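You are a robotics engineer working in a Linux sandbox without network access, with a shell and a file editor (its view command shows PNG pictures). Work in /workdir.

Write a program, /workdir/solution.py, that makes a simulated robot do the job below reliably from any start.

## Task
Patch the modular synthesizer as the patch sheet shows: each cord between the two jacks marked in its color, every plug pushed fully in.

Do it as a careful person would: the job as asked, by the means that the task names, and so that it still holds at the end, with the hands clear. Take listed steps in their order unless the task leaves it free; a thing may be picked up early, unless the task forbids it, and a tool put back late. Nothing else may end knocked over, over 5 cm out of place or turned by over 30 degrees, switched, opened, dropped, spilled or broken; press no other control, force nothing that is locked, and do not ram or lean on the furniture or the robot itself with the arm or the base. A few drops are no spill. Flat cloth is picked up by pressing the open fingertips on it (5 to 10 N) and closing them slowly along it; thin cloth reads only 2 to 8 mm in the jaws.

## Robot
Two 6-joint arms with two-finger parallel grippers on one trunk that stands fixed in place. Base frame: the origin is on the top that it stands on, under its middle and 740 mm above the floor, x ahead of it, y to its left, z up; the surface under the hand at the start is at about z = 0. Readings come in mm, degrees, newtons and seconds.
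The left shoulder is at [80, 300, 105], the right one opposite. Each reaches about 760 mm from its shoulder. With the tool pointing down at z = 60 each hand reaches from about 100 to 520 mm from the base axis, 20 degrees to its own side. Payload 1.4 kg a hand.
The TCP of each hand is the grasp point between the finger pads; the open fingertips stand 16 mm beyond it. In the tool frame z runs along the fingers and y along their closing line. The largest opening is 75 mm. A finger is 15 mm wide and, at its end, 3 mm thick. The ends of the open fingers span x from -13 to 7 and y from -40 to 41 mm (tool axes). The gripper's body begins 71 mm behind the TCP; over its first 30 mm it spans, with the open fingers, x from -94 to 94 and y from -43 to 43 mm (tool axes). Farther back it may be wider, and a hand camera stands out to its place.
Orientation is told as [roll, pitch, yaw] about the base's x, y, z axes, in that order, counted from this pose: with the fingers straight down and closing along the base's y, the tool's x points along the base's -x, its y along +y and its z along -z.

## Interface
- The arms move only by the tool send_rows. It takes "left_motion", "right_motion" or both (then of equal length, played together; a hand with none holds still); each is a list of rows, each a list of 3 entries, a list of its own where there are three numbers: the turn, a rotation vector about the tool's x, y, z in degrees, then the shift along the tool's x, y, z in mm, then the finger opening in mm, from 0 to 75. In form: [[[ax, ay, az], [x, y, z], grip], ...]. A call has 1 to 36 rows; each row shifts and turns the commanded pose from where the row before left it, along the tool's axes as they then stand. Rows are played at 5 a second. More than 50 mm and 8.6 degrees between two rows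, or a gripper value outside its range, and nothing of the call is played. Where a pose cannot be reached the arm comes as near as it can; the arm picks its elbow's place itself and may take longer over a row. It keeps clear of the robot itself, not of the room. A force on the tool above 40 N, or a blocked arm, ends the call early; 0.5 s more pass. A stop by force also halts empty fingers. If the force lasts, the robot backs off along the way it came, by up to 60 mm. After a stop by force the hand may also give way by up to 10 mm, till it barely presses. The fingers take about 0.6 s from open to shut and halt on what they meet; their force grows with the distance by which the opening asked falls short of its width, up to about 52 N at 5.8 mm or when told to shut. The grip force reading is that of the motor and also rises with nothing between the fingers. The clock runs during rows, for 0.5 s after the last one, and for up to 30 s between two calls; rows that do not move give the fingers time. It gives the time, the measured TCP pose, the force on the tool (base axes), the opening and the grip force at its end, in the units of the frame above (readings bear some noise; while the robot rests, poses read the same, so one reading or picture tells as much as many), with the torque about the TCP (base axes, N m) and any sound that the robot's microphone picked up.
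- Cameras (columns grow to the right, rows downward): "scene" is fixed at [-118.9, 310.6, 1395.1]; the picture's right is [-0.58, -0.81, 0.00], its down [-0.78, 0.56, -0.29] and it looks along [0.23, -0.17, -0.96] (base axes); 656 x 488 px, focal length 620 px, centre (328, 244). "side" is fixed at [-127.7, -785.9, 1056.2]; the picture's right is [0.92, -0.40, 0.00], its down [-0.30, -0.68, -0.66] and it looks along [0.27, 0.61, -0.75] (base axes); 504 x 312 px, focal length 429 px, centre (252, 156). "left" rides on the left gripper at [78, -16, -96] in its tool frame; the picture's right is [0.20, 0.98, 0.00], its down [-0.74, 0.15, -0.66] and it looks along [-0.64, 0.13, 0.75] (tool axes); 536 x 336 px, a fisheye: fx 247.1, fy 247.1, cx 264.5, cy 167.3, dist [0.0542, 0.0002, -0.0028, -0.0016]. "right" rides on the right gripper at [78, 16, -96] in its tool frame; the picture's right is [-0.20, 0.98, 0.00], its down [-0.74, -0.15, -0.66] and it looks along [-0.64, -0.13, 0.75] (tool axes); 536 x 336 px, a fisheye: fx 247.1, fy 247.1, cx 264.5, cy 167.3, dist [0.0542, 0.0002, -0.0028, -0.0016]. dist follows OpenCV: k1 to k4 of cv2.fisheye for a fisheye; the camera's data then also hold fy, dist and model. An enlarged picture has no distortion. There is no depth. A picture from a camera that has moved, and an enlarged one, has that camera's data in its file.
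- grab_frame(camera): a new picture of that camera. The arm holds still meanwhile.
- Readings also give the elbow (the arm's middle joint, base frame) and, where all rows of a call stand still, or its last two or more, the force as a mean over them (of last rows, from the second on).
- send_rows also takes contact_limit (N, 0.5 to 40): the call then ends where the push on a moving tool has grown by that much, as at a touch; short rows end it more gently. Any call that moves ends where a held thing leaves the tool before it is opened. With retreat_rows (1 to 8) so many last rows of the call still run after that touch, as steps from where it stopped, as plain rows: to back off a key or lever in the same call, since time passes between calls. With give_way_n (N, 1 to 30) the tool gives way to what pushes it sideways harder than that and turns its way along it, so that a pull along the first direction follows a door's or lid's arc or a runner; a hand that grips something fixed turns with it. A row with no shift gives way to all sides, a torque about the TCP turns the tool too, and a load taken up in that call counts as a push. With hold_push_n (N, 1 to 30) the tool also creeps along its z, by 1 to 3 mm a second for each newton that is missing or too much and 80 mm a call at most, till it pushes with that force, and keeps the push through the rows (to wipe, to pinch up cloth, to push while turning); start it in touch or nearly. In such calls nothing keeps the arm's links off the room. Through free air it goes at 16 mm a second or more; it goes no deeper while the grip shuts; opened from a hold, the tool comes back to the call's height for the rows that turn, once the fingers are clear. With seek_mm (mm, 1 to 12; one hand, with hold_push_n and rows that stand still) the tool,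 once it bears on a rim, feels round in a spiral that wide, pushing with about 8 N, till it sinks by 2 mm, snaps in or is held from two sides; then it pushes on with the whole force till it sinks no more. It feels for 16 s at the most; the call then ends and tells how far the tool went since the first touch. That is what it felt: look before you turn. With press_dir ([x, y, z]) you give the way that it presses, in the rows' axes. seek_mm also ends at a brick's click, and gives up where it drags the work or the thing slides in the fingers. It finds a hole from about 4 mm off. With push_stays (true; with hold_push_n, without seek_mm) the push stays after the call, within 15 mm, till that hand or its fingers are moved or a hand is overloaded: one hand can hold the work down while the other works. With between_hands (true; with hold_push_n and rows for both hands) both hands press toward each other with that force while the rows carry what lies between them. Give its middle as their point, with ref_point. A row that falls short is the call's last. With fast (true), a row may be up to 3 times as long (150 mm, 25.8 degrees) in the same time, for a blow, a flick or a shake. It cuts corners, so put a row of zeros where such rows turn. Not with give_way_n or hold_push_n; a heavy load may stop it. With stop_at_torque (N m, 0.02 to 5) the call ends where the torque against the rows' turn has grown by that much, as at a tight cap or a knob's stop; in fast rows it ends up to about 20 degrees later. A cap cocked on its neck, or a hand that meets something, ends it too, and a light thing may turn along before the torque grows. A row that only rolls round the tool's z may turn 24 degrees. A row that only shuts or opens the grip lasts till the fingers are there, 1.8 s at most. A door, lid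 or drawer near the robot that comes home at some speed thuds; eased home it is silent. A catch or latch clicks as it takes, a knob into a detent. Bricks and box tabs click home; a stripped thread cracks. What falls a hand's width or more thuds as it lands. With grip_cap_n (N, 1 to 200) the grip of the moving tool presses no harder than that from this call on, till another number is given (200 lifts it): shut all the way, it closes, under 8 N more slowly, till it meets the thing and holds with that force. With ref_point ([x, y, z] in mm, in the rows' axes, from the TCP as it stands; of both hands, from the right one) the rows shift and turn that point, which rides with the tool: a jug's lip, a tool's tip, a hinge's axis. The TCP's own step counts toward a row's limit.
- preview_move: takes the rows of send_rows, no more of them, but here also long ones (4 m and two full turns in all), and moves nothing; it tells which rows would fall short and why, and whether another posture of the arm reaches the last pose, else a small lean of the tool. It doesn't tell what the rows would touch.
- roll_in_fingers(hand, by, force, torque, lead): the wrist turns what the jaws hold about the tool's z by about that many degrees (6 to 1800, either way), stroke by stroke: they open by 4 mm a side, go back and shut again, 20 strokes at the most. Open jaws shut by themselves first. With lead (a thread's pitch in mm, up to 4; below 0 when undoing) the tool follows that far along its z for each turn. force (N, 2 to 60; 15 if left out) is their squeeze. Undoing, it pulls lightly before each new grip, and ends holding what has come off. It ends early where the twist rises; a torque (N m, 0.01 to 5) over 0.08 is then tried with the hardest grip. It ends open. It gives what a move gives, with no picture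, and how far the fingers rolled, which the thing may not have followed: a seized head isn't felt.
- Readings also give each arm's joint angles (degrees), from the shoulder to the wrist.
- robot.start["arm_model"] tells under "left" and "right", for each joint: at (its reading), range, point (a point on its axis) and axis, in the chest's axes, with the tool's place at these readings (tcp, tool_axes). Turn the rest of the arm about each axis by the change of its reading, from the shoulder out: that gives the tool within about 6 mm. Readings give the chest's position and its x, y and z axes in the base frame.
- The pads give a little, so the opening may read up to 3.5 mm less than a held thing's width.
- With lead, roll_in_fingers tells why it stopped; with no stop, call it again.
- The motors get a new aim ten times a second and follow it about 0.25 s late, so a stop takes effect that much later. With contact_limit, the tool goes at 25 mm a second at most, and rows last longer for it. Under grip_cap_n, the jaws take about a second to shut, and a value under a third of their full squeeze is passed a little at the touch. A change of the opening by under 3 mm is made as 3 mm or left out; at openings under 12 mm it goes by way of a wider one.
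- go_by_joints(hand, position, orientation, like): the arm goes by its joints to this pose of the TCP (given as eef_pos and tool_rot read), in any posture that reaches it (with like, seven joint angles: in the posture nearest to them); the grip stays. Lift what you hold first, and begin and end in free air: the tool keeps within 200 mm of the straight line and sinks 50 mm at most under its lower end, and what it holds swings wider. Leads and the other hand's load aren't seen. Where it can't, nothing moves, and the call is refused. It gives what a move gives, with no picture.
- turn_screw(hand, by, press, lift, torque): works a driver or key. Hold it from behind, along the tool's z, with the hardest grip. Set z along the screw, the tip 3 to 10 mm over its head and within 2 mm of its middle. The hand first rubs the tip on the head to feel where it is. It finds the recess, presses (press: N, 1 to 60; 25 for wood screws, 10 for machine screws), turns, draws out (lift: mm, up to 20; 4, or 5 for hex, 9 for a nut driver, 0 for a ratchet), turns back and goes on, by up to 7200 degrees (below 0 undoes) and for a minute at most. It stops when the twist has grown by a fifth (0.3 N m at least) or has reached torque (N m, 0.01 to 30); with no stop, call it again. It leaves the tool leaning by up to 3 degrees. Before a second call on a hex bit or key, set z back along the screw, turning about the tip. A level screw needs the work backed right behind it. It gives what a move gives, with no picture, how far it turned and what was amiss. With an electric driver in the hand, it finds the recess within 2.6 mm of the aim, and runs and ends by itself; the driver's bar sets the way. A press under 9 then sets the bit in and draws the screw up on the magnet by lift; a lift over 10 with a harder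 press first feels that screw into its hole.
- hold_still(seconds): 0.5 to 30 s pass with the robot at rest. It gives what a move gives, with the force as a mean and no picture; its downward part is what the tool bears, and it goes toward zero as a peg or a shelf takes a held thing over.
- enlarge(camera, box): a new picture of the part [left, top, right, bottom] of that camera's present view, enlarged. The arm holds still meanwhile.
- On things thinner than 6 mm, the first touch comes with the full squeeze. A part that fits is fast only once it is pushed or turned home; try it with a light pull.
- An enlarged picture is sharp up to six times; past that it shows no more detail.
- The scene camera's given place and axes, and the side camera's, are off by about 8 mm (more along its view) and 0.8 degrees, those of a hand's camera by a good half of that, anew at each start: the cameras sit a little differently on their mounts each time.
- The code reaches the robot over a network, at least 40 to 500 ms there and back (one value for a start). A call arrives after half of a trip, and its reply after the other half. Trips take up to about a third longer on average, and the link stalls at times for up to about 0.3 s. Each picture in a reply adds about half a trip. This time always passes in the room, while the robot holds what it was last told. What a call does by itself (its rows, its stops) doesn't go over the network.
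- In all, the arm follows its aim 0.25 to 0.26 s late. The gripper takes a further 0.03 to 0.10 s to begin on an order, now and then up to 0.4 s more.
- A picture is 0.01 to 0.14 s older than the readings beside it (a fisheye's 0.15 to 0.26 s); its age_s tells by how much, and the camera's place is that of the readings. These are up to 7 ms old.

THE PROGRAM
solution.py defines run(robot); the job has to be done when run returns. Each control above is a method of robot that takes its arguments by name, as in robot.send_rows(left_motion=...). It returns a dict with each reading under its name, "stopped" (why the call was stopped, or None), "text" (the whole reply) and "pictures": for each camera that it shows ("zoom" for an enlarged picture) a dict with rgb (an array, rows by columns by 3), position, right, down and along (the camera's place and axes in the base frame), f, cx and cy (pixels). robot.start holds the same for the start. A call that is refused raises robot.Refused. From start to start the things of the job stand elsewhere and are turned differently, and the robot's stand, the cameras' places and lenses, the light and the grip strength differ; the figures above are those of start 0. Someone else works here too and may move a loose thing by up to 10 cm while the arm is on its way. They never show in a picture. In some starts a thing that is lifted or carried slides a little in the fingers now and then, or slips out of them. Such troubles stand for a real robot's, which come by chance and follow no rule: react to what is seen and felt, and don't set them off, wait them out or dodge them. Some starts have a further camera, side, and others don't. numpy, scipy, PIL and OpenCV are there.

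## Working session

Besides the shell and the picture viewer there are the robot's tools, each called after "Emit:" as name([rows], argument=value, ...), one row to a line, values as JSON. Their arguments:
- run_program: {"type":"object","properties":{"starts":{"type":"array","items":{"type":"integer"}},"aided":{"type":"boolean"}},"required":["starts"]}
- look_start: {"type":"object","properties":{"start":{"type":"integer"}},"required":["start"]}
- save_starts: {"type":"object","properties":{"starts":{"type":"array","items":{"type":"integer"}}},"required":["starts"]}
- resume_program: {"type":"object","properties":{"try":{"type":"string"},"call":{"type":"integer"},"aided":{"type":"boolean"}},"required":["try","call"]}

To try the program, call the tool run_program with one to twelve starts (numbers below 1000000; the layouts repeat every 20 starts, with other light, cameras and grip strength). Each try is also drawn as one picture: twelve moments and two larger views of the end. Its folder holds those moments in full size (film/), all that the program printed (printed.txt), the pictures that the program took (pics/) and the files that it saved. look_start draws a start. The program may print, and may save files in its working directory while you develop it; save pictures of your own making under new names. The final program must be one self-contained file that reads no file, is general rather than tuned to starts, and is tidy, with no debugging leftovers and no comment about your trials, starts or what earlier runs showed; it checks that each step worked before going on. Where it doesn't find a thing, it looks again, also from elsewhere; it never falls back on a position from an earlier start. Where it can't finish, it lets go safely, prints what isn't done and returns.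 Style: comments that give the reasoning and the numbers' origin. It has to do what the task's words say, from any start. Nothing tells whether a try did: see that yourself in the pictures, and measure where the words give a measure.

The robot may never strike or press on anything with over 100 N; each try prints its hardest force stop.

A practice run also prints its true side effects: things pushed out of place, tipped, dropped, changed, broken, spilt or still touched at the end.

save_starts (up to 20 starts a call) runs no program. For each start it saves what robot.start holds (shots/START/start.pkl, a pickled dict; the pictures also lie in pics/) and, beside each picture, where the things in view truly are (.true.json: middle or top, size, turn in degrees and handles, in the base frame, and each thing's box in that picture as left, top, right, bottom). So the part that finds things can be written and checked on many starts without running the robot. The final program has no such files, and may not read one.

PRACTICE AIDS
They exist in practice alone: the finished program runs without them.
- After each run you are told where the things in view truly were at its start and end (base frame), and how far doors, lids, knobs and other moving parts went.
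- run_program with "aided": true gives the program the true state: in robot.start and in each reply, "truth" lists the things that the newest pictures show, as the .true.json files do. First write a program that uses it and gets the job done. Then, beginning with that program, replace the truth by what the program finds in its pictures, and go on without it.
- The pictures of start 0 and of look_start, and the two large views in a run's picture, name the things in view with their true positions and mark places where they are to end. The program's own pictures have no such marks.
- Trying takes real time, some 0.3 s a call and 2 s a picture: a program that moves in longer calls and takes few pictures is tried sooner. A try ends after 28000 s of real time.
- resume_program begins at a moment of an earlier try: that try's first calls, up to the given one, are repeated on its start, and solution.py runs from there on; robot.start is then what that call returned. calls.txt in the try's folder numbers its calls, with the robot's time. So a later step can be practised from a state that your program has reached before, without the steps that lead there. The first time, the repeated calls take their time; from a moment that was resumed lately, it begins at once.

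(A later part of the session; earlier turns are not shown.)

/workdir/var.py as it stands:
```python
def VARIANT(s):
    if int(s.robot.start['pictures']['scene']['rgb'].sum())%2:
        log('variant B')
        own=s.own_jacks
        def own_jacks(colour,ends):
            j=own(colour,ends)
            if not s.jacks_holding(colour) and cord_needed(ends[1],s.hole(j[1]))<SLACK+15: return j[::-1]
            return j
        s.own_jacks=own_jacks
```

View /workdir/v/a.png

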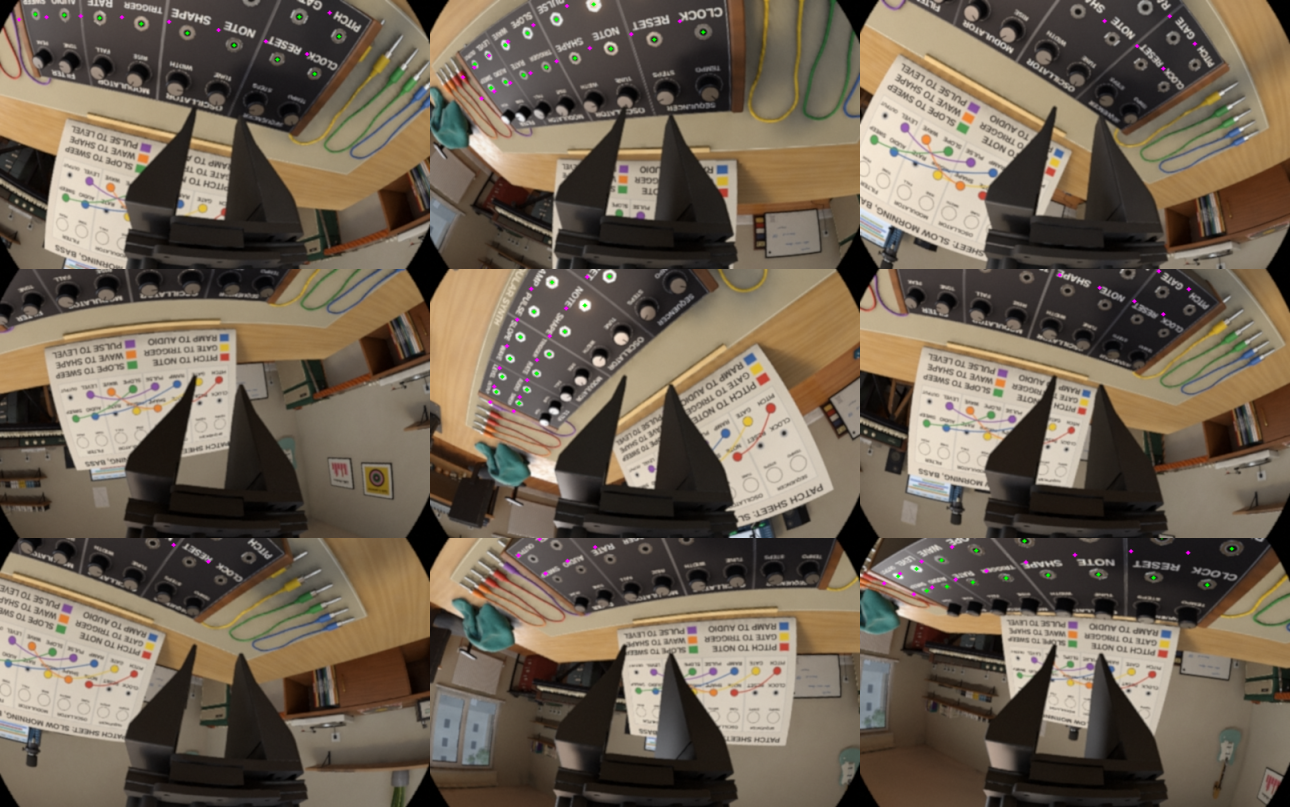

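```bash
cd /workdir; ls; wc -l m/*.py dbg.py var.py; cat build.sh; cat m/a_geom.py m/b_panel.py
```

```text
build.sh
d1.py
dbg.py
e1.py
e2.py
e3.py
e4.py
e5.py
e6.py
ed.py
lg.sh
lib.py
m
mont.py
old
pics
runs
shots
solution.py
src
start0
sv.py
t.py
t0.py
t1.py
t2.py
t3.py
t4.py
t5.py
t6.py
t7.py
t8.py
t9.py
v
var.py
  164 m/a_geom.py
  172 m/b_panel.py
  180 m/c_plug.py
   48 m/d_sheet.py
  280 m/e_arm.py
  255 m/f_plan.py
  564 m/g_job.py
   94 dbg.py
    9 var.py
 1766 total
#!/bin/sh
cd /workdir
if [ "$1" = final ]; then cat m/*.py > solution.py; else cat m/*.py dbg.py var.py > solution.py; fi
python3 -c "compile(open('solution.py').read(),'s','exec')"
"""Patch a modular synthesizer as its patch sheet shows.

The fixed camera finds the synthesizer, the sheet and the plugs. The arms' readings are off by
centimetres, so each hand first learns its own errors from pictures of the front panel. A plug is
picked off the mat with a light pinch, swung upright between the pads against the synthesizer's
back wall, measured in the hand camera, set into its jack and pushed until it snaps home.
A plug that is too far from its jack, or lies the wrong way round, is first laid down nearer.

Lengths are in mm, angles in degrees, forces in N. "The world" is the base frame as the fixed
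camera sees it.
"""
import copy
import itertools
import re
from dataclasses import dataclass

import cv2
import numpy as np
from scipy.optimize import least_squares
from scipy.spatial.transform import Rotation

UP = np.array([0.0, 0.0, 1.0])
TOOL_DOWN = np.diag([-1.0, 1.0, -1.0])  # the tool's axes at orientation [0, 0, 0]


class Trouble(Exception):
    """A step did not work; the caller looks again and tries anew."""


class Unreachable(Trouble):
    """A pose lies outside the joints' range."""


# ---------------------------------------------------------------------------------- geometry

def norm(v):
    return np.linalg.norm(v, axis=-1)


def unit(v):
    v = np.asarray(v, float)
    return v / (norm(v)[..., None] + 1e-12)


def turn(vector):
    """Rotation matrix of a rotation vector."""
    return cv2.Rodrigues(np.radians(np.asarray(vector, float)))[0]


def turn_vector(matrix):
    return Rotation.from_matrix(matrix).as_rotvec(degrees=True)


def heading(azimuth, rise=0.0):
    """Unit vectors from their azimuth and their angle above the horizontal."""
    a, r = np.broadcast_arrays(np.radians(azimuth), np.radians(rise))
    return np.stack([np.cos(a) * np.cos(r), np.sin(a) * np.cos(r), np.sin(r)], -1)


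def azimuth_of(v):
    return np.degrees(np.arctan2(v[1], v[0]))


def wrapped(angle):
    return (angle + 180) % 360 - 180


def to_segment(points, a, b):
    """Distance of points from the segment a-b."""
    t = np.clip((points - a) @ (b - a) / ((b - a) @ (b - a) + 1e-9), 0, 1)
    return norm(points - a - t[..., None] * (b - a))


def to_box(points, low, high):
    """Distance of points from a box, negative inside."""
    d = np.maximum(np.subtract(low, points), points - high)
    return norm(np.maximum(d, 0)) + np.minimum(d.max(-1), 0)


def grid(x0, x1, y0, y1, z, per_mm):
    """Points of a level rectangle, laid out like a picture from above: x up, y to the left."""
    x, y = np.meshgrid(x1 - np.arange((x1 - x0) * per_mm) / per_mm,
                       y1 - np.arange((y1 - y0) * per_mm) / per_mm, indexing='ij')
    return np.stack([x, y, np.full_like(x, z)], -1)


def fine_peak(score, row, column):
    """(column, row) of a peak to a fraction of a pixel, by a parabola through its neighbours."""
    def shift(left, middle, right):
        return 0.5 * (left - right) / min(left - 2 * middle + right, -1e-9)
    return np.array([column + shift(*score[row, column - 1:column + 2]),
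                     row + shift(*score[row - 1:row + 2, column])])


class View:
    """A picture with the camera that took it; the columns of R are right, down and along."""

    def __init__(self, picture):
        self.rgb = picture['rgb']
        self.p = np.array(picture['position'], float)
        axes = np.stack([picture['right'], picture['down'], picture['along']], 1)
        self.R = Rotation.from_matrix(axes).as_matrix()
        self.f = picture['f']
        self.centre = np.array([picture['cx'], picture['cy']])
        self.fisheye = np.array(picture['dist']) if picture.get('model') == 'fisheye' else None
        self.size = np.array(self.rgb.shape[1::-1])
        self.maps = {}  # what has been worked out from the picture

    def placed(self, p, R):
        view = copy.copy(self)
        view.p, view.R = p, R
        return view

    def moved(self, change):
        """The same picture with the camera shifted by change[:3] and turned by change[3:]."""
        return self.placed(self.p + change[:3], turn(change[3:6]) @ self.R)

    def _bent(self, angle):
        return angle * np.polyval(np.r_[self.fisheye[::-1], 1], angle * angle)

    def pixel(self, points):
        d = (np.asarray(points, float) - self.p) @ self.R
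        if self.fisheye is None:
            return self.centre + self.f * d[..., :2] / np.maximum(d[..., 2:], 1e-3)
        r = norm(d[..., :2]) + 1e-9
        angle = np.minimum(np.arctan2(r, d[..., 2]), 1.6)
        return self.centre + self.f * d[..., :2] * (self._bent(angle) / r)[..., None]

    def ray(self, pixels):
        m = (np.asarray(pixels, float) - self.centre) / self.f
        if self.fisheye is None:
            return np.concatenate([m, np.ones_like(m[..., :1])], -1) @ self.R.T
        r, table = norm(m)[..., None] + 1e-9, np.linspace(0, 1.6, 400)
        angle = np.interp(r, self._bent(table), table)
        return np.concatenate([m * np.sin(angle) / r, np.cos(angle)], -1) @ self.R.T

    def at_height(self, pixels, z):
        d = self.ray(pixels)
        return self.p + d * ((z - self.p[2]) / np.minimum(d[..., 2], -1e-3))[..., None]

    def sees(self, points, margin=0):
        uv = self.pixel(points)
        return ((uv > margin) & (uv < self.size - 1 - margin)).all(-1)

    def sample(self, image, points):
        """What an image of this view holds where the points (rows by columns by 3) appear."""
        uv = self.pixel(points).astype(np.float32)
        return cv2.remap(image, uv[..., 0], uv[..., 1], cv2.INTER_LINEAR)

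    def box_round(self, point, radius, square):
        """A box for enlarge that shows so many mm to each side of the point, if it can."""
        half = np.full(2, self.f * radius / norm(point - self.p))
        if not square:
            half[0] *= self.size[0] / self.size[1]
        half = half * min(1, (self.size / 2 / half).min())
        middle = np.clip(self.pixel(point), half, self.size - half)
        return [int(v) for v in np.r_[middle - half, middle + half]]

    @property
    def whiteness(self):
        """The weakest colour channel: print and metal are bright in it, coloured cords dark."""
        return self.rgb.min(2).astype(np.float32)


# ------------------------------------------------------------------------------ the synthesizer
# Measured in pictures. The panel's frame has its origin on the panel in the middle of the front
# row of jacks, x toward the back and y to the left.

MAT_TOP, PANEL_TOP = 9.0, 61.0
JACKS = np.array([[46.0 * row, 154.0 - 44 * column, 0.5] for row in (0, 1) for column in range(8)])
KNOBS = np.array([[102.0, 154.0 - 44 * column, 0] for column in range(8)])
KNOB_RADIUS, KNOB_HEIGHT = 11.0, 17.0
FRONT_WALL, BACK_WALL, HALF_WIDTH = -31.0, 139.0, 191.0  # the width with the wooden cheeks
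MAT_FRONT, MAT_BACK, MAT_HALF_WIDTH = -75.0, 260.0, 455.0


def jack_name(jack):
    return f"{('front', 'back')[jack // 8]} jack {jack % 8 + 1}"


def rough_panel(view):
    """Origin and yaw of the dark panel amid its light mat, to a centimetre or two."""
    per_mm, best = 0.25, (-np.inf, None, None)
    shape = grid(FRONT_WALL - 36, BACK_WALL + 28, -220, 220, 0, per_mm)
    inside = to_box(shape, [FRONT_WALL - 6, -184, -1], [BACK_WALL, 184, 1]) < 0
    weights = (~inside / (~inside).sum() - inside / inside.sum()).astype(np.float32)
    ground = np.log(cv2.medianBlur(view.rgb.max(2), 11) + 10.0).astype(np.float32)  # without print
    for yaw in range(-40, 41, 4):
        points = grid(40, 720, -700, 700, PANEL_TOP, per_mm) @ turn(yaw * UP).T
        image = np.where(view.sees(points), view.sample(ground, points), np.median(ground))
        _, top, _, (column, row) = cv2.minMaxLoc(cv2.matchTemplate(image, weights, cv2.TM_CCORR))
        if top > best[0]:
            best = top, points[row, column] - turn(yaw * UP) @ shape[0, 0], yaw
    return best[1:]


def nut_map(view, points, per_mm):
    """How much each of these points looks like the middle of a jack's bright nut."""
    n = int(9 * per_mm)
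    r = np.hypot(*np.mgrid[-n:n + 1, -n:n + 1]) / per_mm
    ring = cv2.GaussianBlur(((r > 3.5) & (r < 6.6)).astype(np.float32), (0, 0), 0.8)
    image = cv2.copyMakeBorder(view.sample(view.whiteness, points), n, n, n, n,
                               cv2.BORDER_REPLICATE)
    return cv2.matchTemplate(image, ring, cv2.TM_CCOEFF_NORMED) * view.sees(points, 15)


class Panel:
    """Where the panel is, how it looks, and from that where any camera is that sees it."""

    PER_MM = 3.0
    # Patches with print in them: both halves of each jack's label, and each knob's label.
    MARKS = np.array([[x, y + side, 0] for x in (-15.5, 30.5) for y in JACKS[:8, 1]
                      for side in (-8, 8)] + [[83, y, 0] for y in JACKS[:8, 1]])

    def __init__(self, views, origin, yaw):
        """From enlarged views of the fixed camera and a rough pose."""
        self.o, self.R = origin, turn(yaw * UP)
        nuts = self._nuts(views)

        def misfit(x):
            jacks = JACKS @ turn(x[8] * UP).T + [x[6], x[7], 0]
            errors = [views[k].moved(x).pixel(self.world(jacks[j])) - uv for k, j, uv in nuts]
            # The camera's own errors are about 8 mm and 0.8 degrees, mostly along its view.
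            return np.r_[np.ravel(errors) / 0.3, x[:6] / [5, 5, 10, 0.5, 0.5, 0.5]]

        fit = least_squares(misfit, np.zeros(9), loss='soft_l1')
        if len({j for _, j, _ in nuts}) < 13 or np.median(np.abs(fit.fun)) > 3:
            raise Trouble('the jacks were not found')
        self.o, self.R = self.world([fit.x[6], fit.x[7], 0]), self.R @ turn(fit.x[8] * UP)
        self.camera_error = fit.x[:6]
        points = self.world(grid(-40, 145, -185, 185, 0, self.PER_MM))
        views = [view.moved(self.camera_error) for view in views]
        weights = [cv2.distanceTransform(view.sees(points, 2).astype(np.uint8), cv2.DIST_L2, 3)
                   .clip(1e-6, 60) for view in views]
        self.texture = np.average([view.sample(view.whiteness, points) for view in views],
                                  0, weights).astype(np.float32)

    def _nuts(self, views):
        """(view, jack, pixel) for each nut seen, numbered by the grid that fits most of them."""
        points = grid(-70, 120, -230, 230, JACKS[0, 2], 2)
        seen = []
        for k, view in enumerate(views):
            score = nut_map(view, self.world(points), 2)
            peaks = (score == cv2.dilate(score, np.ones((31, 31)))) & (score > 0.5)
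            for row, column in np.argwhere(peaks[1:-1, 1:-1]) + 1:
                seen.append((k, points[0, 0] - np.r_[fine_peak(score, row, column)[::-1], 0] / 2))
        if len(seen) < 13:
            raise Trouble('the jacks were not found')
        places = np.array([place for _, place in seen])
        grids = (place + (JACKS - jack) @ turn(yaw * UP).T for place in places for jack in JACKS
                 if norm(place - jack) < 65 for yaw in np.arange(-6, 7, 1.5))
        best = min(grids, key=lambda g: norm(places[:, None] - g).min(0).clip(0, 6).sum())
        return [(k, norm(best - place).argmin(), views[k].pixel(self.world(place)))
                for k, place in seen if norm(best - place).min() < 6]

    def world(self, points):
        return np.asarray(points, float) @ self.R.T + self.o

    def local(self, points):
        return (np.asarray(points, float) - self.o) @ self.R

    def beside(self, points):
        """How far points lie outside the case's outline as seen from above."""
        return to_box(self.local(points)[..., :2], [FRONT_WALL, -HALF_WIDTH],
                      [BACK_WALL, HALF_WIDTH])

    def distance(self, points):
        """Of points from the case and its knobs."""
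        on = self.local(points)
        case = to_box(on, [FRONT_WALL, -HALF_WIDTH, -PANEL_TOP], [BACK_WALL, HALF_WIDTH, 1])
        knobs = np.maximum(norm(on[..., None, :2] - KNOBS[:, :2]).min(-1) - KNOB_RADIUS,
                           on[..., 2] - KNOB_HEIGHT)
        return np.minimum(case, knobs)

    def _drawn(self, view):
        """The panel as this camera should see it."""
        width, height = view.size
        pixels = np.stack(np.meshgrid(np.arange(2 * width), np.arange(2 * height)), -1) / 2 - 0.25
        on = self.local(view.at_height(pixels, self.o[2])).astype(np.float32)
        image = cv2.remap(self.texture, (185 - on[..., 1]) * self.PER_MM,
                          (145 - on[..., 0]) * self.PER_MM, cv2.INTER_LINEAR)
        image = cv2.resize(image, (int(width), int(height)), interpolation=cv2.INTER_AREA)
        return cv2.GaussianBlur(image, (0, 0), 0.6)

    def _matches(self, view, reach):
        """Marks and the pixels at which they are seen, sought within reach pixels."""
        drawn, image = self._drawn(view), view.whiteness
        if reach > 8:
            drawn, image = (cv2.GaussianBlur(i, (0, 0), 1.0) for i in (drawn, image))
        half = (8, 16) if reach > 20 else (6, 11)
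        corners = np.array([[a * half[0], b * half[1], 0] for a in (-1, 1) for b in (-1, 1)])
        points, pixels = [], []
        for mark in self.MARKS:
            uv = view.pixel(self.world(mark + corners))
            if not view.sees(self.world(mark + corners), 1).all() or \
                    cv2.contourArea(cv2.convexHull(uv.astype(np.float32))) < 90:
                continue
            (u0, v0), (u1, v1) = uv.min(0).astype(int), uv.max(0).astype(int) + 2
            left, top = max(u0 - reach, 0), max(v0 - reach, 0)
            score = cv2.matchTemplate(image[top:v1 + reach, left:u1 + reach],
                                      drawn[v0:v1, u0:u1], cv2.TM_CCOEFF_NORMED)
            _, best, _, (column, row) = cv2.minMaxLoc(score)
            if best > 0.6 and 0 < row < len(score) - 1 and 0 < column < len(score[0]) - 1:
                points.append(self.world(mark))
                pixels.append(view.pixel(points[-1]) + fine_peak(score, row, column)
                              + [left - u0, top - v0])
        return np.array(points), np.array(pixels)

    def locate(self, view, coarse):
        """The view with its camera where it truly was, or None."""
        change, rng = np.zeros(6), np.random.default_rng(0)
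        for reach in (70, 14, 4, 3)[0 if coarse else 1:]:
            points, pixels = self._matches(view.moved(change), reach)
            if len(points) < 6:
                return None

            def errors(x):
                return view.moved(x).pixel(points) - pixels

            if reach > 8:
                # A wide search also finds wrong labels: keep the largest set that agrees.
                now = errors(change)
                slope = np.stack([errors(change + d) - now for d in np.eye(6)], -1)
                agreeing = []
                for _ in range(200):
                    k = rng.choice(len(points), 3, replace=False)
                    A = np.vstack([slope[k].reshape(6, 6), np.diag([.1, .1, .1, .4, .4, .4])])
                    step = np.linalg.lstsq(A, np.r_[now[k].ravel(), np.zeros(6)], rcond=None)[0]
                    agreeing.append(norm(now - slope @ step) < 2 + reach / 20)
                keep = max(agreeing, key=np.sum)
                points, pixels = points[keep], pixels[keep]
            change = least_squares(lambda x: np.r_[errors(x).ravel(), x[:3] / 30, x[3:] / 8],
                                   change, loss='soft_l1', f_scale=0.4).x
        return view.moved(change) if (norm(errors(change)) < 0.6).sum() >= 8 else None
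```

```bash
cd /workdir; cat m/c_plug.py m/d_sheet.py
```

```text
# ------------------------------------------------------------------------------------ the plugs
# A quarter-inch plug, measured from its tip: the shaft, a metal collar, the coloured barrel and
# a tapered strain relief. Collar and barrel are equally thick.

COLLAR, BARREL, MIDDLE, RELIEF, PLUG_END = 30.0, 38.5, 50.0, 61.0, 72.0
SHAFT_RADIUS, BARREL_RADIUS = 3.175, 7.0
# Each colour's range of hue, and the saturation that the beige mat itself shows in that range.
COLOURS = {'red': (-15, 11, 0.1), 'orange': (19, 35, 0.3), 'yellow': (42, 66, 0.25),
           'green': (90, 155, 0.1), 'blue': (200, 240, 0.1), 'purple': (255, 310, 0.1)}


def colourfulness(rgb, colour):
    """How strongly each pixel shows this colour, from 0 to about 0.7."""
    low, high, floor = COLOURS[colour]
    hue, saturation, value = cv2.split(cv2.cvtColor(rgb.astype(np.float32), cv2.COLOR_RGB2HSV))
    beyond = np.abs(wrapped(hue - (low + high) / 2)) - (high - low) / 2
    saturation = saturation * value / (value + 12)  # the hue of a nearly black pixel is noise
    return np.clip(1 - beyond / 6, 0, 1) * np.maximum(saturation - floor, 0)


def tint_of(view, colour):
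    if colour not in view.maps:
        view.maps[colour] = colourfulness(view.rgb, colour)
    return view.maps[colour]


@dataclass
class Plug:
    colour: str
    middle: np.ndarray  # of the barrel
    way: np.ndarray  # unit vector toward the tip
    score: float = 0.0

    def at(self, from_tip):
        return self.middle + np.multiply.outer(MIDDLE - np.asarray(from_tip, float), self.way)

    def seen_from(self, p, R):
        return Plug(self.colour, (self.middle - p) @ R, self.way @ R, self.score)

    def carried_by(self, p, R):
        return Plug(self.colour, p + R @ self.middle, R @ self.way, self.score)


def outline():
    """The plug's edges in pieces of five points, and whether each piece bounds the colour.

    A point is: distance from the tip, offset to the side, offset toward the camera, the same for
    an end face (whose far rim is the outline if it is turned to the camera), offset along the
    picture of the axis; then the outward direction, as to the side and along the axis.
    """
    pieces, t = [], np.linspace(0, 1, 5)

    def add(coloured, *columns):
        pieces.append((np.stack(np.broadcast_arrays(*columns), -1), coloured))

    for side in (-1, 1):
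        for start in (3, 12, 21):
            add(False, start + 7 * t, side * SHAFT_RADIUS, 0, 0, 0, side, 0)
        add(False, COLLAR + 1 + 6 * t, side * BARREL_RADIUS, 0, 0, 0, side, 0)
        for start in (BARREL + 1, MIDDLE):
            add(True, start + 10 * t, side * BARREL_RADIUS, 0, 0, 0, side, 0)
        angle = side * np.radians(40 * t)
        add(False, SHAFT_RADIUS, SHAFT_RADIUS * np.sin(angle), 0, 0, SHAFT_RADIUS * np.cos(angle),
            np.sin(angle), np.cos(angle))
        for start in (5, 35):
            angle = side * np.radians(start + 25 * t)
            add(True, BARREL, BARREL_RADIUS * np.sin(angle), BARREL_RADIUS * np.cos(angle),
                0, 0, 0, 1)
        angle = side * np.radians(42 + 22 * t)
        across, depth = BARREL_RADIUS * np.sin(angle), BARREL_RADIUS * np.cos(angle)
        add(False, COLLAR, across, 0, depth, 0, 0, 1)
        add(True, RELIEF, across, 0, -depth, 0, 0, -1)
    return np.concatenate([p for p, _ in pieces]), np.array([c for _, c in pieces])


OUTLINE, COLOURED = outline()


def outline_points(view, middles, ways):
    """The outline's points and outward directions for many poses of a plug."""
    sight = unit(middles - view.p)
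    facing = np.sum(sight * ways, -1, keepdims=True)
    side = unit(np.cross(ways, sight))
    near, along = unit(facing * ways - sight), unit(ways - facing * sight)
    directions = np.stack([ways, side, near, near * np.sign(facing), along], 1)
    offsets = np.c_[MIDDLE - OUTLINE[:, 0], OUTLINE[:, 1:5]]
    return middles[:, None] + offsets @ directions, OUTLINE[:, 5:] @ np.stack([side, along], 1)


def edge_strengths(view, colour, middles, ways, width):
    """For many poses, the contrast across each piece of the outline, width mm to either side."""
    blur = round(max(0.6, 0.6 * width * view.f / norm(middles[0] - view.p)), 1)
    if (colour, blur) not in view.maps:
        # The logarithm makes an edge in the gripper's shadow count as much as one in the light.
        layers = np.dstack([tint_of(view, colour), np.log(view.rgb + 20.0) / 3])
        view.maps[colour, blur] = cv2.GaussianBlur(layers.astype(np.float32), (0, 0), blur)
    points, outward = outline_points(view, middles, ways)
    inside, outside = points - width * outward, points + width * outward
    step = view.sample(view.maps[colour, blur], inside) - view.sample(view.maps[colour, blur],
                                                                     outside)
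    step = step * (view.sees(inside) & view.sees(outside))[..., None]
    step = step.reshape(len(middles), -1, 5, 4).mean(2)
    return np.where(COLOURED, step[..., 0], norm(step[..., 1:]))


def outline_score(strengths, metal):
    """Roots keep a single strong edge from outvoting many weak ones."""
    roots = np.sign(strengths) * np.sqrt(np.abs(strengths) + 0.01) - 0.1
    return np.average(roots, -1, np.where(COLOURED, 1, metal))


def fit_plug(views, guess, side, spread, widths, tries=600):
    """The pose near a guess whose outline fits the views best, by ever narrower random trials.

    spread is how far the guess may be off: in mm along the plug, toward side and across both,
    then in degrees toward side and across. widths go from coarse to fine.
    """
    side = unit(side - guess.way * (side @ guess.way))
    frame = np.array([guess.way, side, np.cross(guess.way, side)])
    rng, spread = np.random.default_rng(0), np.array(spread, float)
    mean, scatter = np.zeros(5), np.eye(5)
    for width in np.repeat(widths, 3):
        trials = rng.multivariate_normal(mean, scatter, tries)
        x = trials * spread
        middles, ways = guess.middle + x[:, :3] @ frame, heading(x[:, 3], x[:, 4]) @ frame
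        # At a coarse width the shaft's reflections would mislead, so the colour leads there.
        scores = np.mean([outline_score(edge_strengths(view, guess.colour, middles, ways, width),
                                        0.4 if width > 1 else 1.0) for view in views], 0)
        order = np.argsort(0.004 * (trials ** 2).sum(1) - scores)[:tries // 10]
        mean = trials[order[:tries // 30]].mean(0)
        scatter = 1.5 * np.cov(trials[order].T) + np.diag(np.minimum(
            0.25 * width * np.array([1, 1, 1, 2, 2]) / spread, 0.5) ** 2)
    best = order[:tries // 30]
    return Plug(guess.colour, middles[best].mean(0), unit(ways[best].mean(0)), scores[order[0]])


def is_seen(view, plug):
    """Whether a fitted plug is real: its outline fits, and its barrel is coloured all over."""
    side = unit(np.cross(plug.way, plug.middle - view.p))
    barrel = plug.at(np.linspace(BARREL + 5, RELIEF - 4, 7))[:, None] + \
        np.outer(np.linspace(-4.5, 4.5, 5), side)
    low, high = np.percentile(view.sample(tint_of(view, plug.colour), barrel), [25, 90])
    return plug.score > 0.17 and low > 0.45 * high > 0.03 and view.sees(plug.at([12, 62])).all()


def lying_plugs(view, colour, panel):
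    """Plugs of a colour that lie in a view of the mat, however they are turned."""
    per_mm = view.f / norm(view.at_height(view.size / 2, MAT_TOP) - view.p)
    # A barrel is a spot of colour that is wider than the cord and narrower than the table.
    disc = cv2.getStructuringElement(cv2.MORPH_ELLIPSE, (int(3.5 * per_mm) * 2 + 1,) * 2)
    spots = cv2.morphologyEx(tint_of(view, colour), cv2.MORPH_OPEN, disc)
    spots = cv2.GaussianBlur(spots, (0, 0), 4 * per_mm)
    spots -= cv2.GaussianBlur(spots, (0, 0), 12 * per_mm)
    peaks = np.argwhere((spots == cv2.dilate(spots, disc, iterations=3)) & (spots > 0.015))
    ways, found = heading(np.arange(0, 360, 10)), []
    for row, column in sorted(peaks, key=lambda peak: -spots[tuple(peak)])[:6]:
        on_top, on_mat = (view.at_height([column, row], z + BARREL_RADIUS)
                          for z in (PANEL_TOP, MAT_TOP))
        if panel.local(on_mat)[0] > MAT_BACK + 30:  # the sheet has coloured spots too
            continue
        # Near the case's edge a spot may be on top of it or down beside it.
        inside = -panel.beside(on_top)
        fits = []
        for middle in [on_top] * int(inside > -2) + [on_mat] * int(inside < 8):
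            best = ways[outline_score(edge_strengths(view, colour, middle + 2 * ways, ways, 2.5),
                                      0.7).argmax()]
            fits += [fit_plug([view], Plug(colour, middle + 2 * way, way), np.cross(UP, way),
                              [3, 2, 1, 10, 10], (2, 1), 150) for way in (best, -best)]
        found.append(max(fits, key=lambda plug: plug.score))
    return [plug for plug in found if is_seen(view, plug)]


def drawn_back(view, plug):
    """How far the barrel is seen behind this pose, along its axis; None if it isn't seen."""
    shifts = np.arange(-8, 26, 0.25)
    scores = outline_score(edge_strengths(view, plug.colour, plug.at(MIDDLE + shifts),
                                          np.tile(plug.way, (len(shifts), 1)), 0.8), 0.0)
    return shifts[scores.argmax()] if scores.max() > 0.15 else None


# ------------------------------------------------------------------------------------ the sheet
# It leans back by 30 degrees behind the mat and draws the sixteen jacks as the panel has them:
# a coloured disc where a plug belongs, else a small dark dot. Places as measured on it, from the
# middle of the front row's drawing, with their heights over the table.

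SHEET_DOTS = np.array([[25.0 * row, 168.0 - 48 * column, 103.0 + 43 * row]
                       for row in (0, 1) for column in range(8)])


def read_sheet(view, panel):
    """{colour: [jack, jack]} and where the sheet stands, or None if this view doesn't tell."""
    per_mm = view.f / norm(panel.world([370, 0, 60]) - view.p)
    image = view.rgb.astype(np.float32)
    paper = cv2.morphologyEx(image, cv2.MORPH_CLOSE, np.ones((int(24 * per_mm) | 1,) * 2))
    ink = (1 - (image / (paper + 1)).min(2)) * (paper.min(2) > 0.6 * paper.max(2))
    spots = cv2.GaussianBlur(ink, (0, 0), 2.5 * per_mm) - cv2.GaussianBlur(ink, (0, 0), 9 * per_mm)

    def search(xs, ys, yaws):
        shifts = np.array([[x, y, -PANEL_TOP] for x in xs for y in ys])
        best = -np.inf, None, None
        for yaw in yaws:
            dots = panel.world(shifts[:, None] + SHEET_DOTS @ turn(yaw * UP).T)
            # Every dot has to be there, so a strong one doesn't make up for a missing one.
            score = np.tanh(view.sample(spots, dots) / 0.2).mean(1)
            if score.max() > best[0]:
                best = score.max(), (*shifts[score.argmax(), :2], yaw), dots[score.argmax()]
        return best

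    _, (x, y, yaw), _ = search(np.arange(280, 500, 4), np.arange(-260, 260, 4), range(-30, 31, 2))
    near = np.arange(-4, 4.1, 1)
    score, _, dots = search(x + near, y + near, yaw + near / 3)
    if score < 0.6 or not view.sees(dots, 3).all():
        return None
    # Within 4 mm of a dot's middle a disc is all colour, while a line drawn across is not.
    on_sheet = np.array([unit(dots[0] - dots[1]), unit(dots[8] - dots[0])])
    patches = dots[:, None] + np.mgrid[-4:5, -4:5].reshape(2, -1).T @ on_sheet
    tints = np.array([np.median(view.sample(tint_of(view, colour), patches), 1)
                      for colour in COLOURS])
    patch = {}
    for jack in np.flatnonzero(tints.max(0) > 0.1):
        patch.setdefault(list(COLOURS)[tints[:, jack].argmax()], []).append(int(jack))
    unused = np.delete(view.sample(image.max(2) / (paper.max(2) + 1), patches).min(1),
                       sum(patch.values(), []))
    if not patch or any(len(jacks) != 2 for jacks in patch.values()) or (unused > 0.6).any():
        return None
    return patch, dots
```

```bash
cd /workdir; cat m/e_arm.py
```

```text
# ------------------------------------------------------------------------------------- the arms

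JOINTS = [0, 1, 3, 4, 5, 6]  # the third of the seven readings is a dummy
# N m per radian, from the force readings against the lag behind the command.
STIFFNESS = np.array([80.0, 80, 80, 10, 10, 10])


class Chain:
    """An arm's joints as its readings have them."""

    SQUARE = np.array([0.0, 0, 90, 0, 90, 0])

    def __init__(self, start, side):
        model, chest = start['arm_model'][side], np.array(start['chest position'])
        self.home, self.range = np.array(model['at'])[JOINTS], np.array(model['range'])[JOINTS]
        self.range[2, 0] = 28  # the elbow is straight at 14 degrees; nearer, it loses control
        self.points = np.array(model['point'])[JOINTS] + chest
        self.axes = unit(np.array(model['axis'])[JOINTS])
        self.tcp = np.array(model['tcp']) + chest
        self.tool = Rotation.from_matrix(np.array(model['tool_axes']).T).as_matrix()
        # The links, taken in the posture with the upper arm upright and all the rest level.
        tcp, self.level_tool, points, axes = self.forward(self.SQUARE)
        wrist = np.r_[points[4, :2], points[5, 2]]  # where the last two axes meet
        self.to_wrist = (wrist - tcp) @ self.level_tool
        self.links = np.diff(np.vstack([points[:4], wrist]), axis=0) @ [1, 0, 1j]
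        self.senses = np.round(axes[range(6), [2, 1, 1, 1, 2, 0]])

    def forward(self, q):
        """The tool's place and axes, and each joint's place and axis."""
        R, t, points, axes = np.eye(3), np.zeros(3), [], []
        for axis, point, angle in zip(self.axes, self.points, q - self.home):
            points.append(R @ point + t)
            axes.append(R @ axis)
            R = R @ turn(axis * angle)
            t = points[-1] - R @ point
        return R @ self.tcp + t, R @ self.tool, np.array(points), np.array(axes)

    def inverse(self, p, R):
        """Joint angles for a pose, with the elbow up; the joints' ranges are not heeded."""
        wrist = p + R @ self.to_wrist - self.points[0]
        swing = azimuth_of(wrist)
        pitch, side, roll = Rotation.from_matrix(
            turn(-swing * UP) @ R @ self.level_tool.T).as_euler('YZX', True)
        # In the arm's upright plane, points are complex numbers: ahead and up.
        foot, upper, fore, last = self.links
        span = norm(wrist[:2]) + 1j * wrist[2] - foot - last * np.exp(-1j * np.radians(pitch))
        cosine = (abs(span) ** 2 + abs(upper) ** 2 - abs(fore) ** 2) / (2 * abs(span * upper))
        elbow = abs(upper) * span / abs(span) * np.exp(1j * np.arccos(np.clip(cosine, -1, 1)))
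        first, second = np.angle([upper / elbow, fore / (span - elbow)], deg=True)
        q = self.SQUARE + self.senses * [swing, first, second - first, wrapped(pitch - second),
                                         side, roll]
        P, Q, points, axes = self.forward(q)  # one step more for the model's rounded figures
        J = np.vstack([np.cross(axes, P - points).T, 200 * axes.T])
        error = np.r_[p - P, 200 * cv2.Rodrigues(R @ Q.T)[0].ravel()]
        return q + np.degrees(np.linalg.solve(J.T @ J + np.eye(6), J.T @ error)).clip(-1, 1)

    def weight(self, q):
        """Roughly the torque (N m) with which each joint bears the links beyond it."""
        P, R, points, axes = self.forward(q)
        middles = np.array([points[1:3].mean(0), points[2:4].mean(0), points[4], points[5],
                            P - R @ [46, 0, 95]])
        kilos = np.triu(np.tile([1.3, 1.0, 0.5, 0.4, 0.7], (6, 1)), -1)
        levers = np.cross(axes[:, None], points[:, None] - middles)[..., 2]
        return 9.8e-3 * (kilos * levers).sum(1)


class Hand:
    """An arm that knows where its tool truly is, and moves it there in spite of friction.

    Its errors are a vector that is fitted to where the hand camera finds itself over the panel.
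    """

    # Each joint's offset, sag (per N m) and backlash; the camera's shift and turn on its mount;
    # the base's shift and tilt in the world. Means and spreads are from fits to many views.
    OFFSET, SAG, BACKLASH = slice(0, 6), slice(6, 12), slice(12, 18)
    MOUNT_SHIFT, MOUNT_TURN = slice(18, 21), slice(21, 24)
    BASE_SHIFT, BASE_TILT = slice(24, 27), slice(27, 29)
    MEAN = np.r_[np.zeros(6), 0, .06, .06, .3, .35, 0, -.15, -.07, -.03, -.03, -.07, -.04,
                 np.zeros(11)]
    SPREAD = np.r_[1, 1, 1, 2.5, 2, 3, .001, .04, .08, .15, .2, .001, [.04] * 6,
                   3, 3, 7, .4, .4, .4, 12, 12, 8, .25, .25]

    def __init__(self, robot, side):
        self.robot, self.side, self.chain = robot, side, Chain(robot.start, side)
        self.errors, self.sightings = self.MEAN.copy(), []
        self.q, self.way = self.chain.home, np.zeros(6)  # way: where each joint is in its backlash
        # How far the command has to lead each joint to move it, upward and downward.
        self.friction = np.outer([1, -1], [.35, .9, .8, .7, .65, .6])
        self._read(robot.start)
        lens = View(robot.start['pictures'][side])
        self.mount_p, self.mount_R = (lens.p - self.p) @ self.R, self.R.T @ lens.R
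        self.opening = min(self.width, 75.0)
        self.anchor()

    def _read(self, reply):
        def reading(name):
            return np.array(reply[f'{self.side}_{name}'], float)

        self.reply, self.width = reply, float(reading('gripper_width'))
        self.p, self.force = reading('eef_pos'), reading('contact_force')
        self.R = Rotation.from_euler('xyz', reading('tool_rot'), True).as_matrix() @ TOOL_DOWN
        q = self.chain.inverse(self.p, self.R)  # finer than the joint angles are told
        self.way = np.clip(self.way + (q - self.q) / 0.15, -1, 1)
        self.q = q

    def anchor(self):
        """Make the commanded pose, from which the rows count, a known one: the present."""
        self.aim_q, self.aim = self.q, (self.p, self.R)
        angles = Rotation.from_matrix(self.R @ TOOL_DOWN).as_euler('xyz', True)
        try:
            self._read(self.robot.go_by_joints(
                hand=self.side, position=self.p.tolist(), orientation=angles.tolist(),
                like=np.insert(self.q, 2, 0).tolist()))
        except self.robot.Refused:
            pass  # after a stop the command rests within millimetres of the tool anyway

    # ---- where the tool and the camera truly are

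    def _true(self, q, way, weight, errors):
        q = q + errors[self.OFFSET] + errors[self.SAG] * weight + errors[self.BACKLASH] * way
        p, R = self.chain.forward(q)[:2]
        tilt, foot = turn(np.r_[errors[self.BASE_TILT], 0]), self.chain.points[0]
        return tilt @ (p - foot) + foot + errors[self.BASE_SHIFT], tilt @ R

    def _eye(self, p, R, errors):
        return (p + R @ (self.mount_p + self.mount_R @ errors[self.MOUNT_SHIFT]),
                R @ self.mount_R @ turn(errors[self.MOUNT_TURN]))

    def pose(self, q=None):
        """The tool's true pose, now or at other joint readings."""
        q = self.q if q is None else q
        return self._true(q, self.way, self.chain.weight(q), self.errors)

    def _placed(self, picture):
        view = View(picture)
        p, R = self._eye(*self.pose(), self.errors)
        return view.placed(p, R @ (self.R @ self.mount_R).T @ view.R)

    def look(self):
        return self._placed(self.robot.grab_frame(camera=self.side)['pictures'][self.side])

    def look_at(self, point, radius):
        """An enlarged view of so many mm round a point."""
        lens = View(self.robot.start['pictures'][self.side])
        box = lens.placed(*self._eye(*self.pose(), self.errors)).box_round(point, radius, True)
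        return self._placed(self.robot.enlarge(camera=self.side, box=box)['pictures']['zoom'])

    def take_bearings(self, panel):
        """Find the camera's place from the panel and learn from it; False if it wasn't seen."""
        view = self.look()
        found = len(self.sightings) >= 3 and panel.locate(view, False) or panel.locate(view, True)
        if not found:
            return False
        self.sightings.append((self.q, self.way, self.chain.weight(self.q), found.p, found.R))

        def misfit(z):
            errors, rows = self.MEAN + z * self.SPREAD, []
            for q, way, weight, p, R in self.sightings:
                P, Q = self._eye(*self._true(q, way, weight, errors), errors)
                rows.append(np.r_[(P - p) / 0.4, cv2.Rodrigues(Q @ R.T)[0].ravel() / 0.002])
            rows[-1] = 4 * rows[-1]  # the next move is made here, so this view has to fit best
            return np.concatenate([z] + rows)

        z = least_squares(misfit, (self.errors - self.MEAN) / self.SPREAD, max_nfev=4).x
        self.errors = self.MEAN + z * self.SPREAD
        return True

    def joints_for(self, p, R, margin=2.0):
        """Joint readings that put the tool truly at this pose."""
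        tilt, foot = turn(np.r_[self.errors[self.BASE_TILT], 0]), self.chain.points[0]
        q = self.chain.inverse((p - foot - self.errors[self.BASE_SHIFT]) @ tilt + foot, tilt.T @ R)
        q = q - self.errors[self.OFFSET]
        q = q - self.errors[self.SAG] * self.chain.weight(q)
        if self.room(q) < margin:
            raise Unreachable('out of reach')
        return q

    def room(self, q):
        """Degrees left to the nearest end of a joint's range."""
        return np.minimum(q - self.chain.range[:, 0], self.chain.range[:, 1] - q).min()

    def meets_itself(self, q):
        """Whether the robot would hold back from this joint command to keep clear of itself."""
        over = np.r_[q[0], 30, 80, 60, q[4:]]  # an open posture from which to come down
        rows, (p, R) = [], self.aim
        for stop in [*np.linspace(self.aim_q, over, 6)[1:], q]:
            P, Q = self.chain.forward(stop)[:2]
            rows.append([turn_vector(R.T @ Q).tolist(), ((P - p) @ R).tolist(), 26])
            p, R = P, Q
        text = self.robot.preview_move(**{f'{self.side}_motion': rows})['text']
        return f'row {len(rows)}' in text

    # ---- moving

    def rows_to(self, path):
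        """Rows through these joint commands, each within 40 mm and 8 degrees."""
        rows, (p, R) = [], self.aim
        for q in path:
            P, Q = self.chain.forward(np.clip(q, *(self.chain.range + [0.7, -0.7]).T))[:2]
            spin = turn_vector(R.T @ Q)
            n = int(max(norm(P - p) / 40, norm(spin) / 8)) + 1
            rows += [[(spin / n).tolist(), ((P - p) @ R @ turn(spin * k / n) / n).tolist(),
                      self.opening] for k in range(n)]
            p, R = P, Q
        return rows, (p, R)

    def command(self, path=(), opening=None, rest=2, **options):
        """Send joint commands as they are, then rest for some rows. Returns what was heard."""
        if opening is not None:
            self.opening = float(opening)
        rows, aim = self.rows_to(path)
        rows += [[[0, 0, 0], [0, 0, 0], self.opening]] * rest
        heard = ''
        for k in range(0, len(rows), 36):
            reply = self.robot.send_rows(**{f'{self.side}_motion': rows[k:k + 36]}, **options)
            self._read(reply)
            heard += ' '.join(re.findall('heard:(.*)', reply['text']))
            if reply['stopped'] or 'short' in reply['text']:
                self.anchor()
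                raise Trouble(f"the {self.side} arm stopped ({reply['stopped'] or 'fell short'})")
        self.aim = aim
        if len(path):
            self.aim_q = path[-1]
        return heard

    def follow(self, path, free=True, **options):
        """Go through joint readings, with the command ahead by each joint's friction."""
        backlash = self.errors[self.BACKLASH]
        commands, last = [], self.q + backlash * self.way
        for q in path:
            way = np.sign(q - last) * (np.abs(q - last) > 0.04)
            lead = np.select([way > 0, way < 0], self.friction,
                             np.clip(self.aim_q - self.q, *self.friction[::-1]))
            commands.append(q + lead - backlash * np.where(way == 0, self.way, way))
            last = q
        heard = self.command(commands, **options)
        if free:  # nothing was touched, so what is left of the lead is the friction here
            lag = np.clip(self.aim_q - self.q, -2.5, 2.5)
            self.friction = np.where([way > 0, way < 0], lag, self.friction)
        return heard

    def swing(self, *stops, **options):
        """Go to joint readings one after another, all joints evenly."""
        path = [self.q]
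        for q in stops:
            path += list(np.linspace(path[-1], q, int(np.abs(q - path[-1]).max() / 6) + 2)[1:])
        return self.follow(path[1:], **options)

    def line_path(self, q, *poses, step=25):
        """Joint readings along straight lines from q through true poses."""
        path, (p, R) = [], self.pose(q)
        for P, Q in poses:
            spin = turn_vector(Q @ R.T)
            n = int(max(norm(P - p) / step, norm(spin) / 6)) + 1
            for t in np.arange(1, n + 1) / n:
                path.append(self.joints_for(p + t * (P - p), turn(t * spin) @ R, 1))
            p, R = P, Q
        return path

    def line(self, *poses, step=25, **options):
        return self.follow(self.line_path(self.q, *poses, step=step), **options)

    def settle(self, p, R, within=0.7):
        """Go to a pose in free air, and again while friction leaves the tool off it."""
        for _ in range(4):
            self.line((p, R))
            if norm((self.pose()[0] - p) * [1, 1, 0.4]) < within:
                return

    def bear_on(self, p, R):
        """Go on to a pose with the same lead of the command as now, and so the same push."""
        self.command([self.joints_for(p, R, 0) + self.aim_q - self.q], rest=1)

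    def pushing(self, q, point, force):
        """The command that makes the tool, held at q, push with this force at a point of it."""
        p, R, points, axes = self.chain.forward(q)
        torque = np.cross(axes, p + R @ point - points) @ force / 1000
        return q + np.degrees(torque / STIFFNESS)
```

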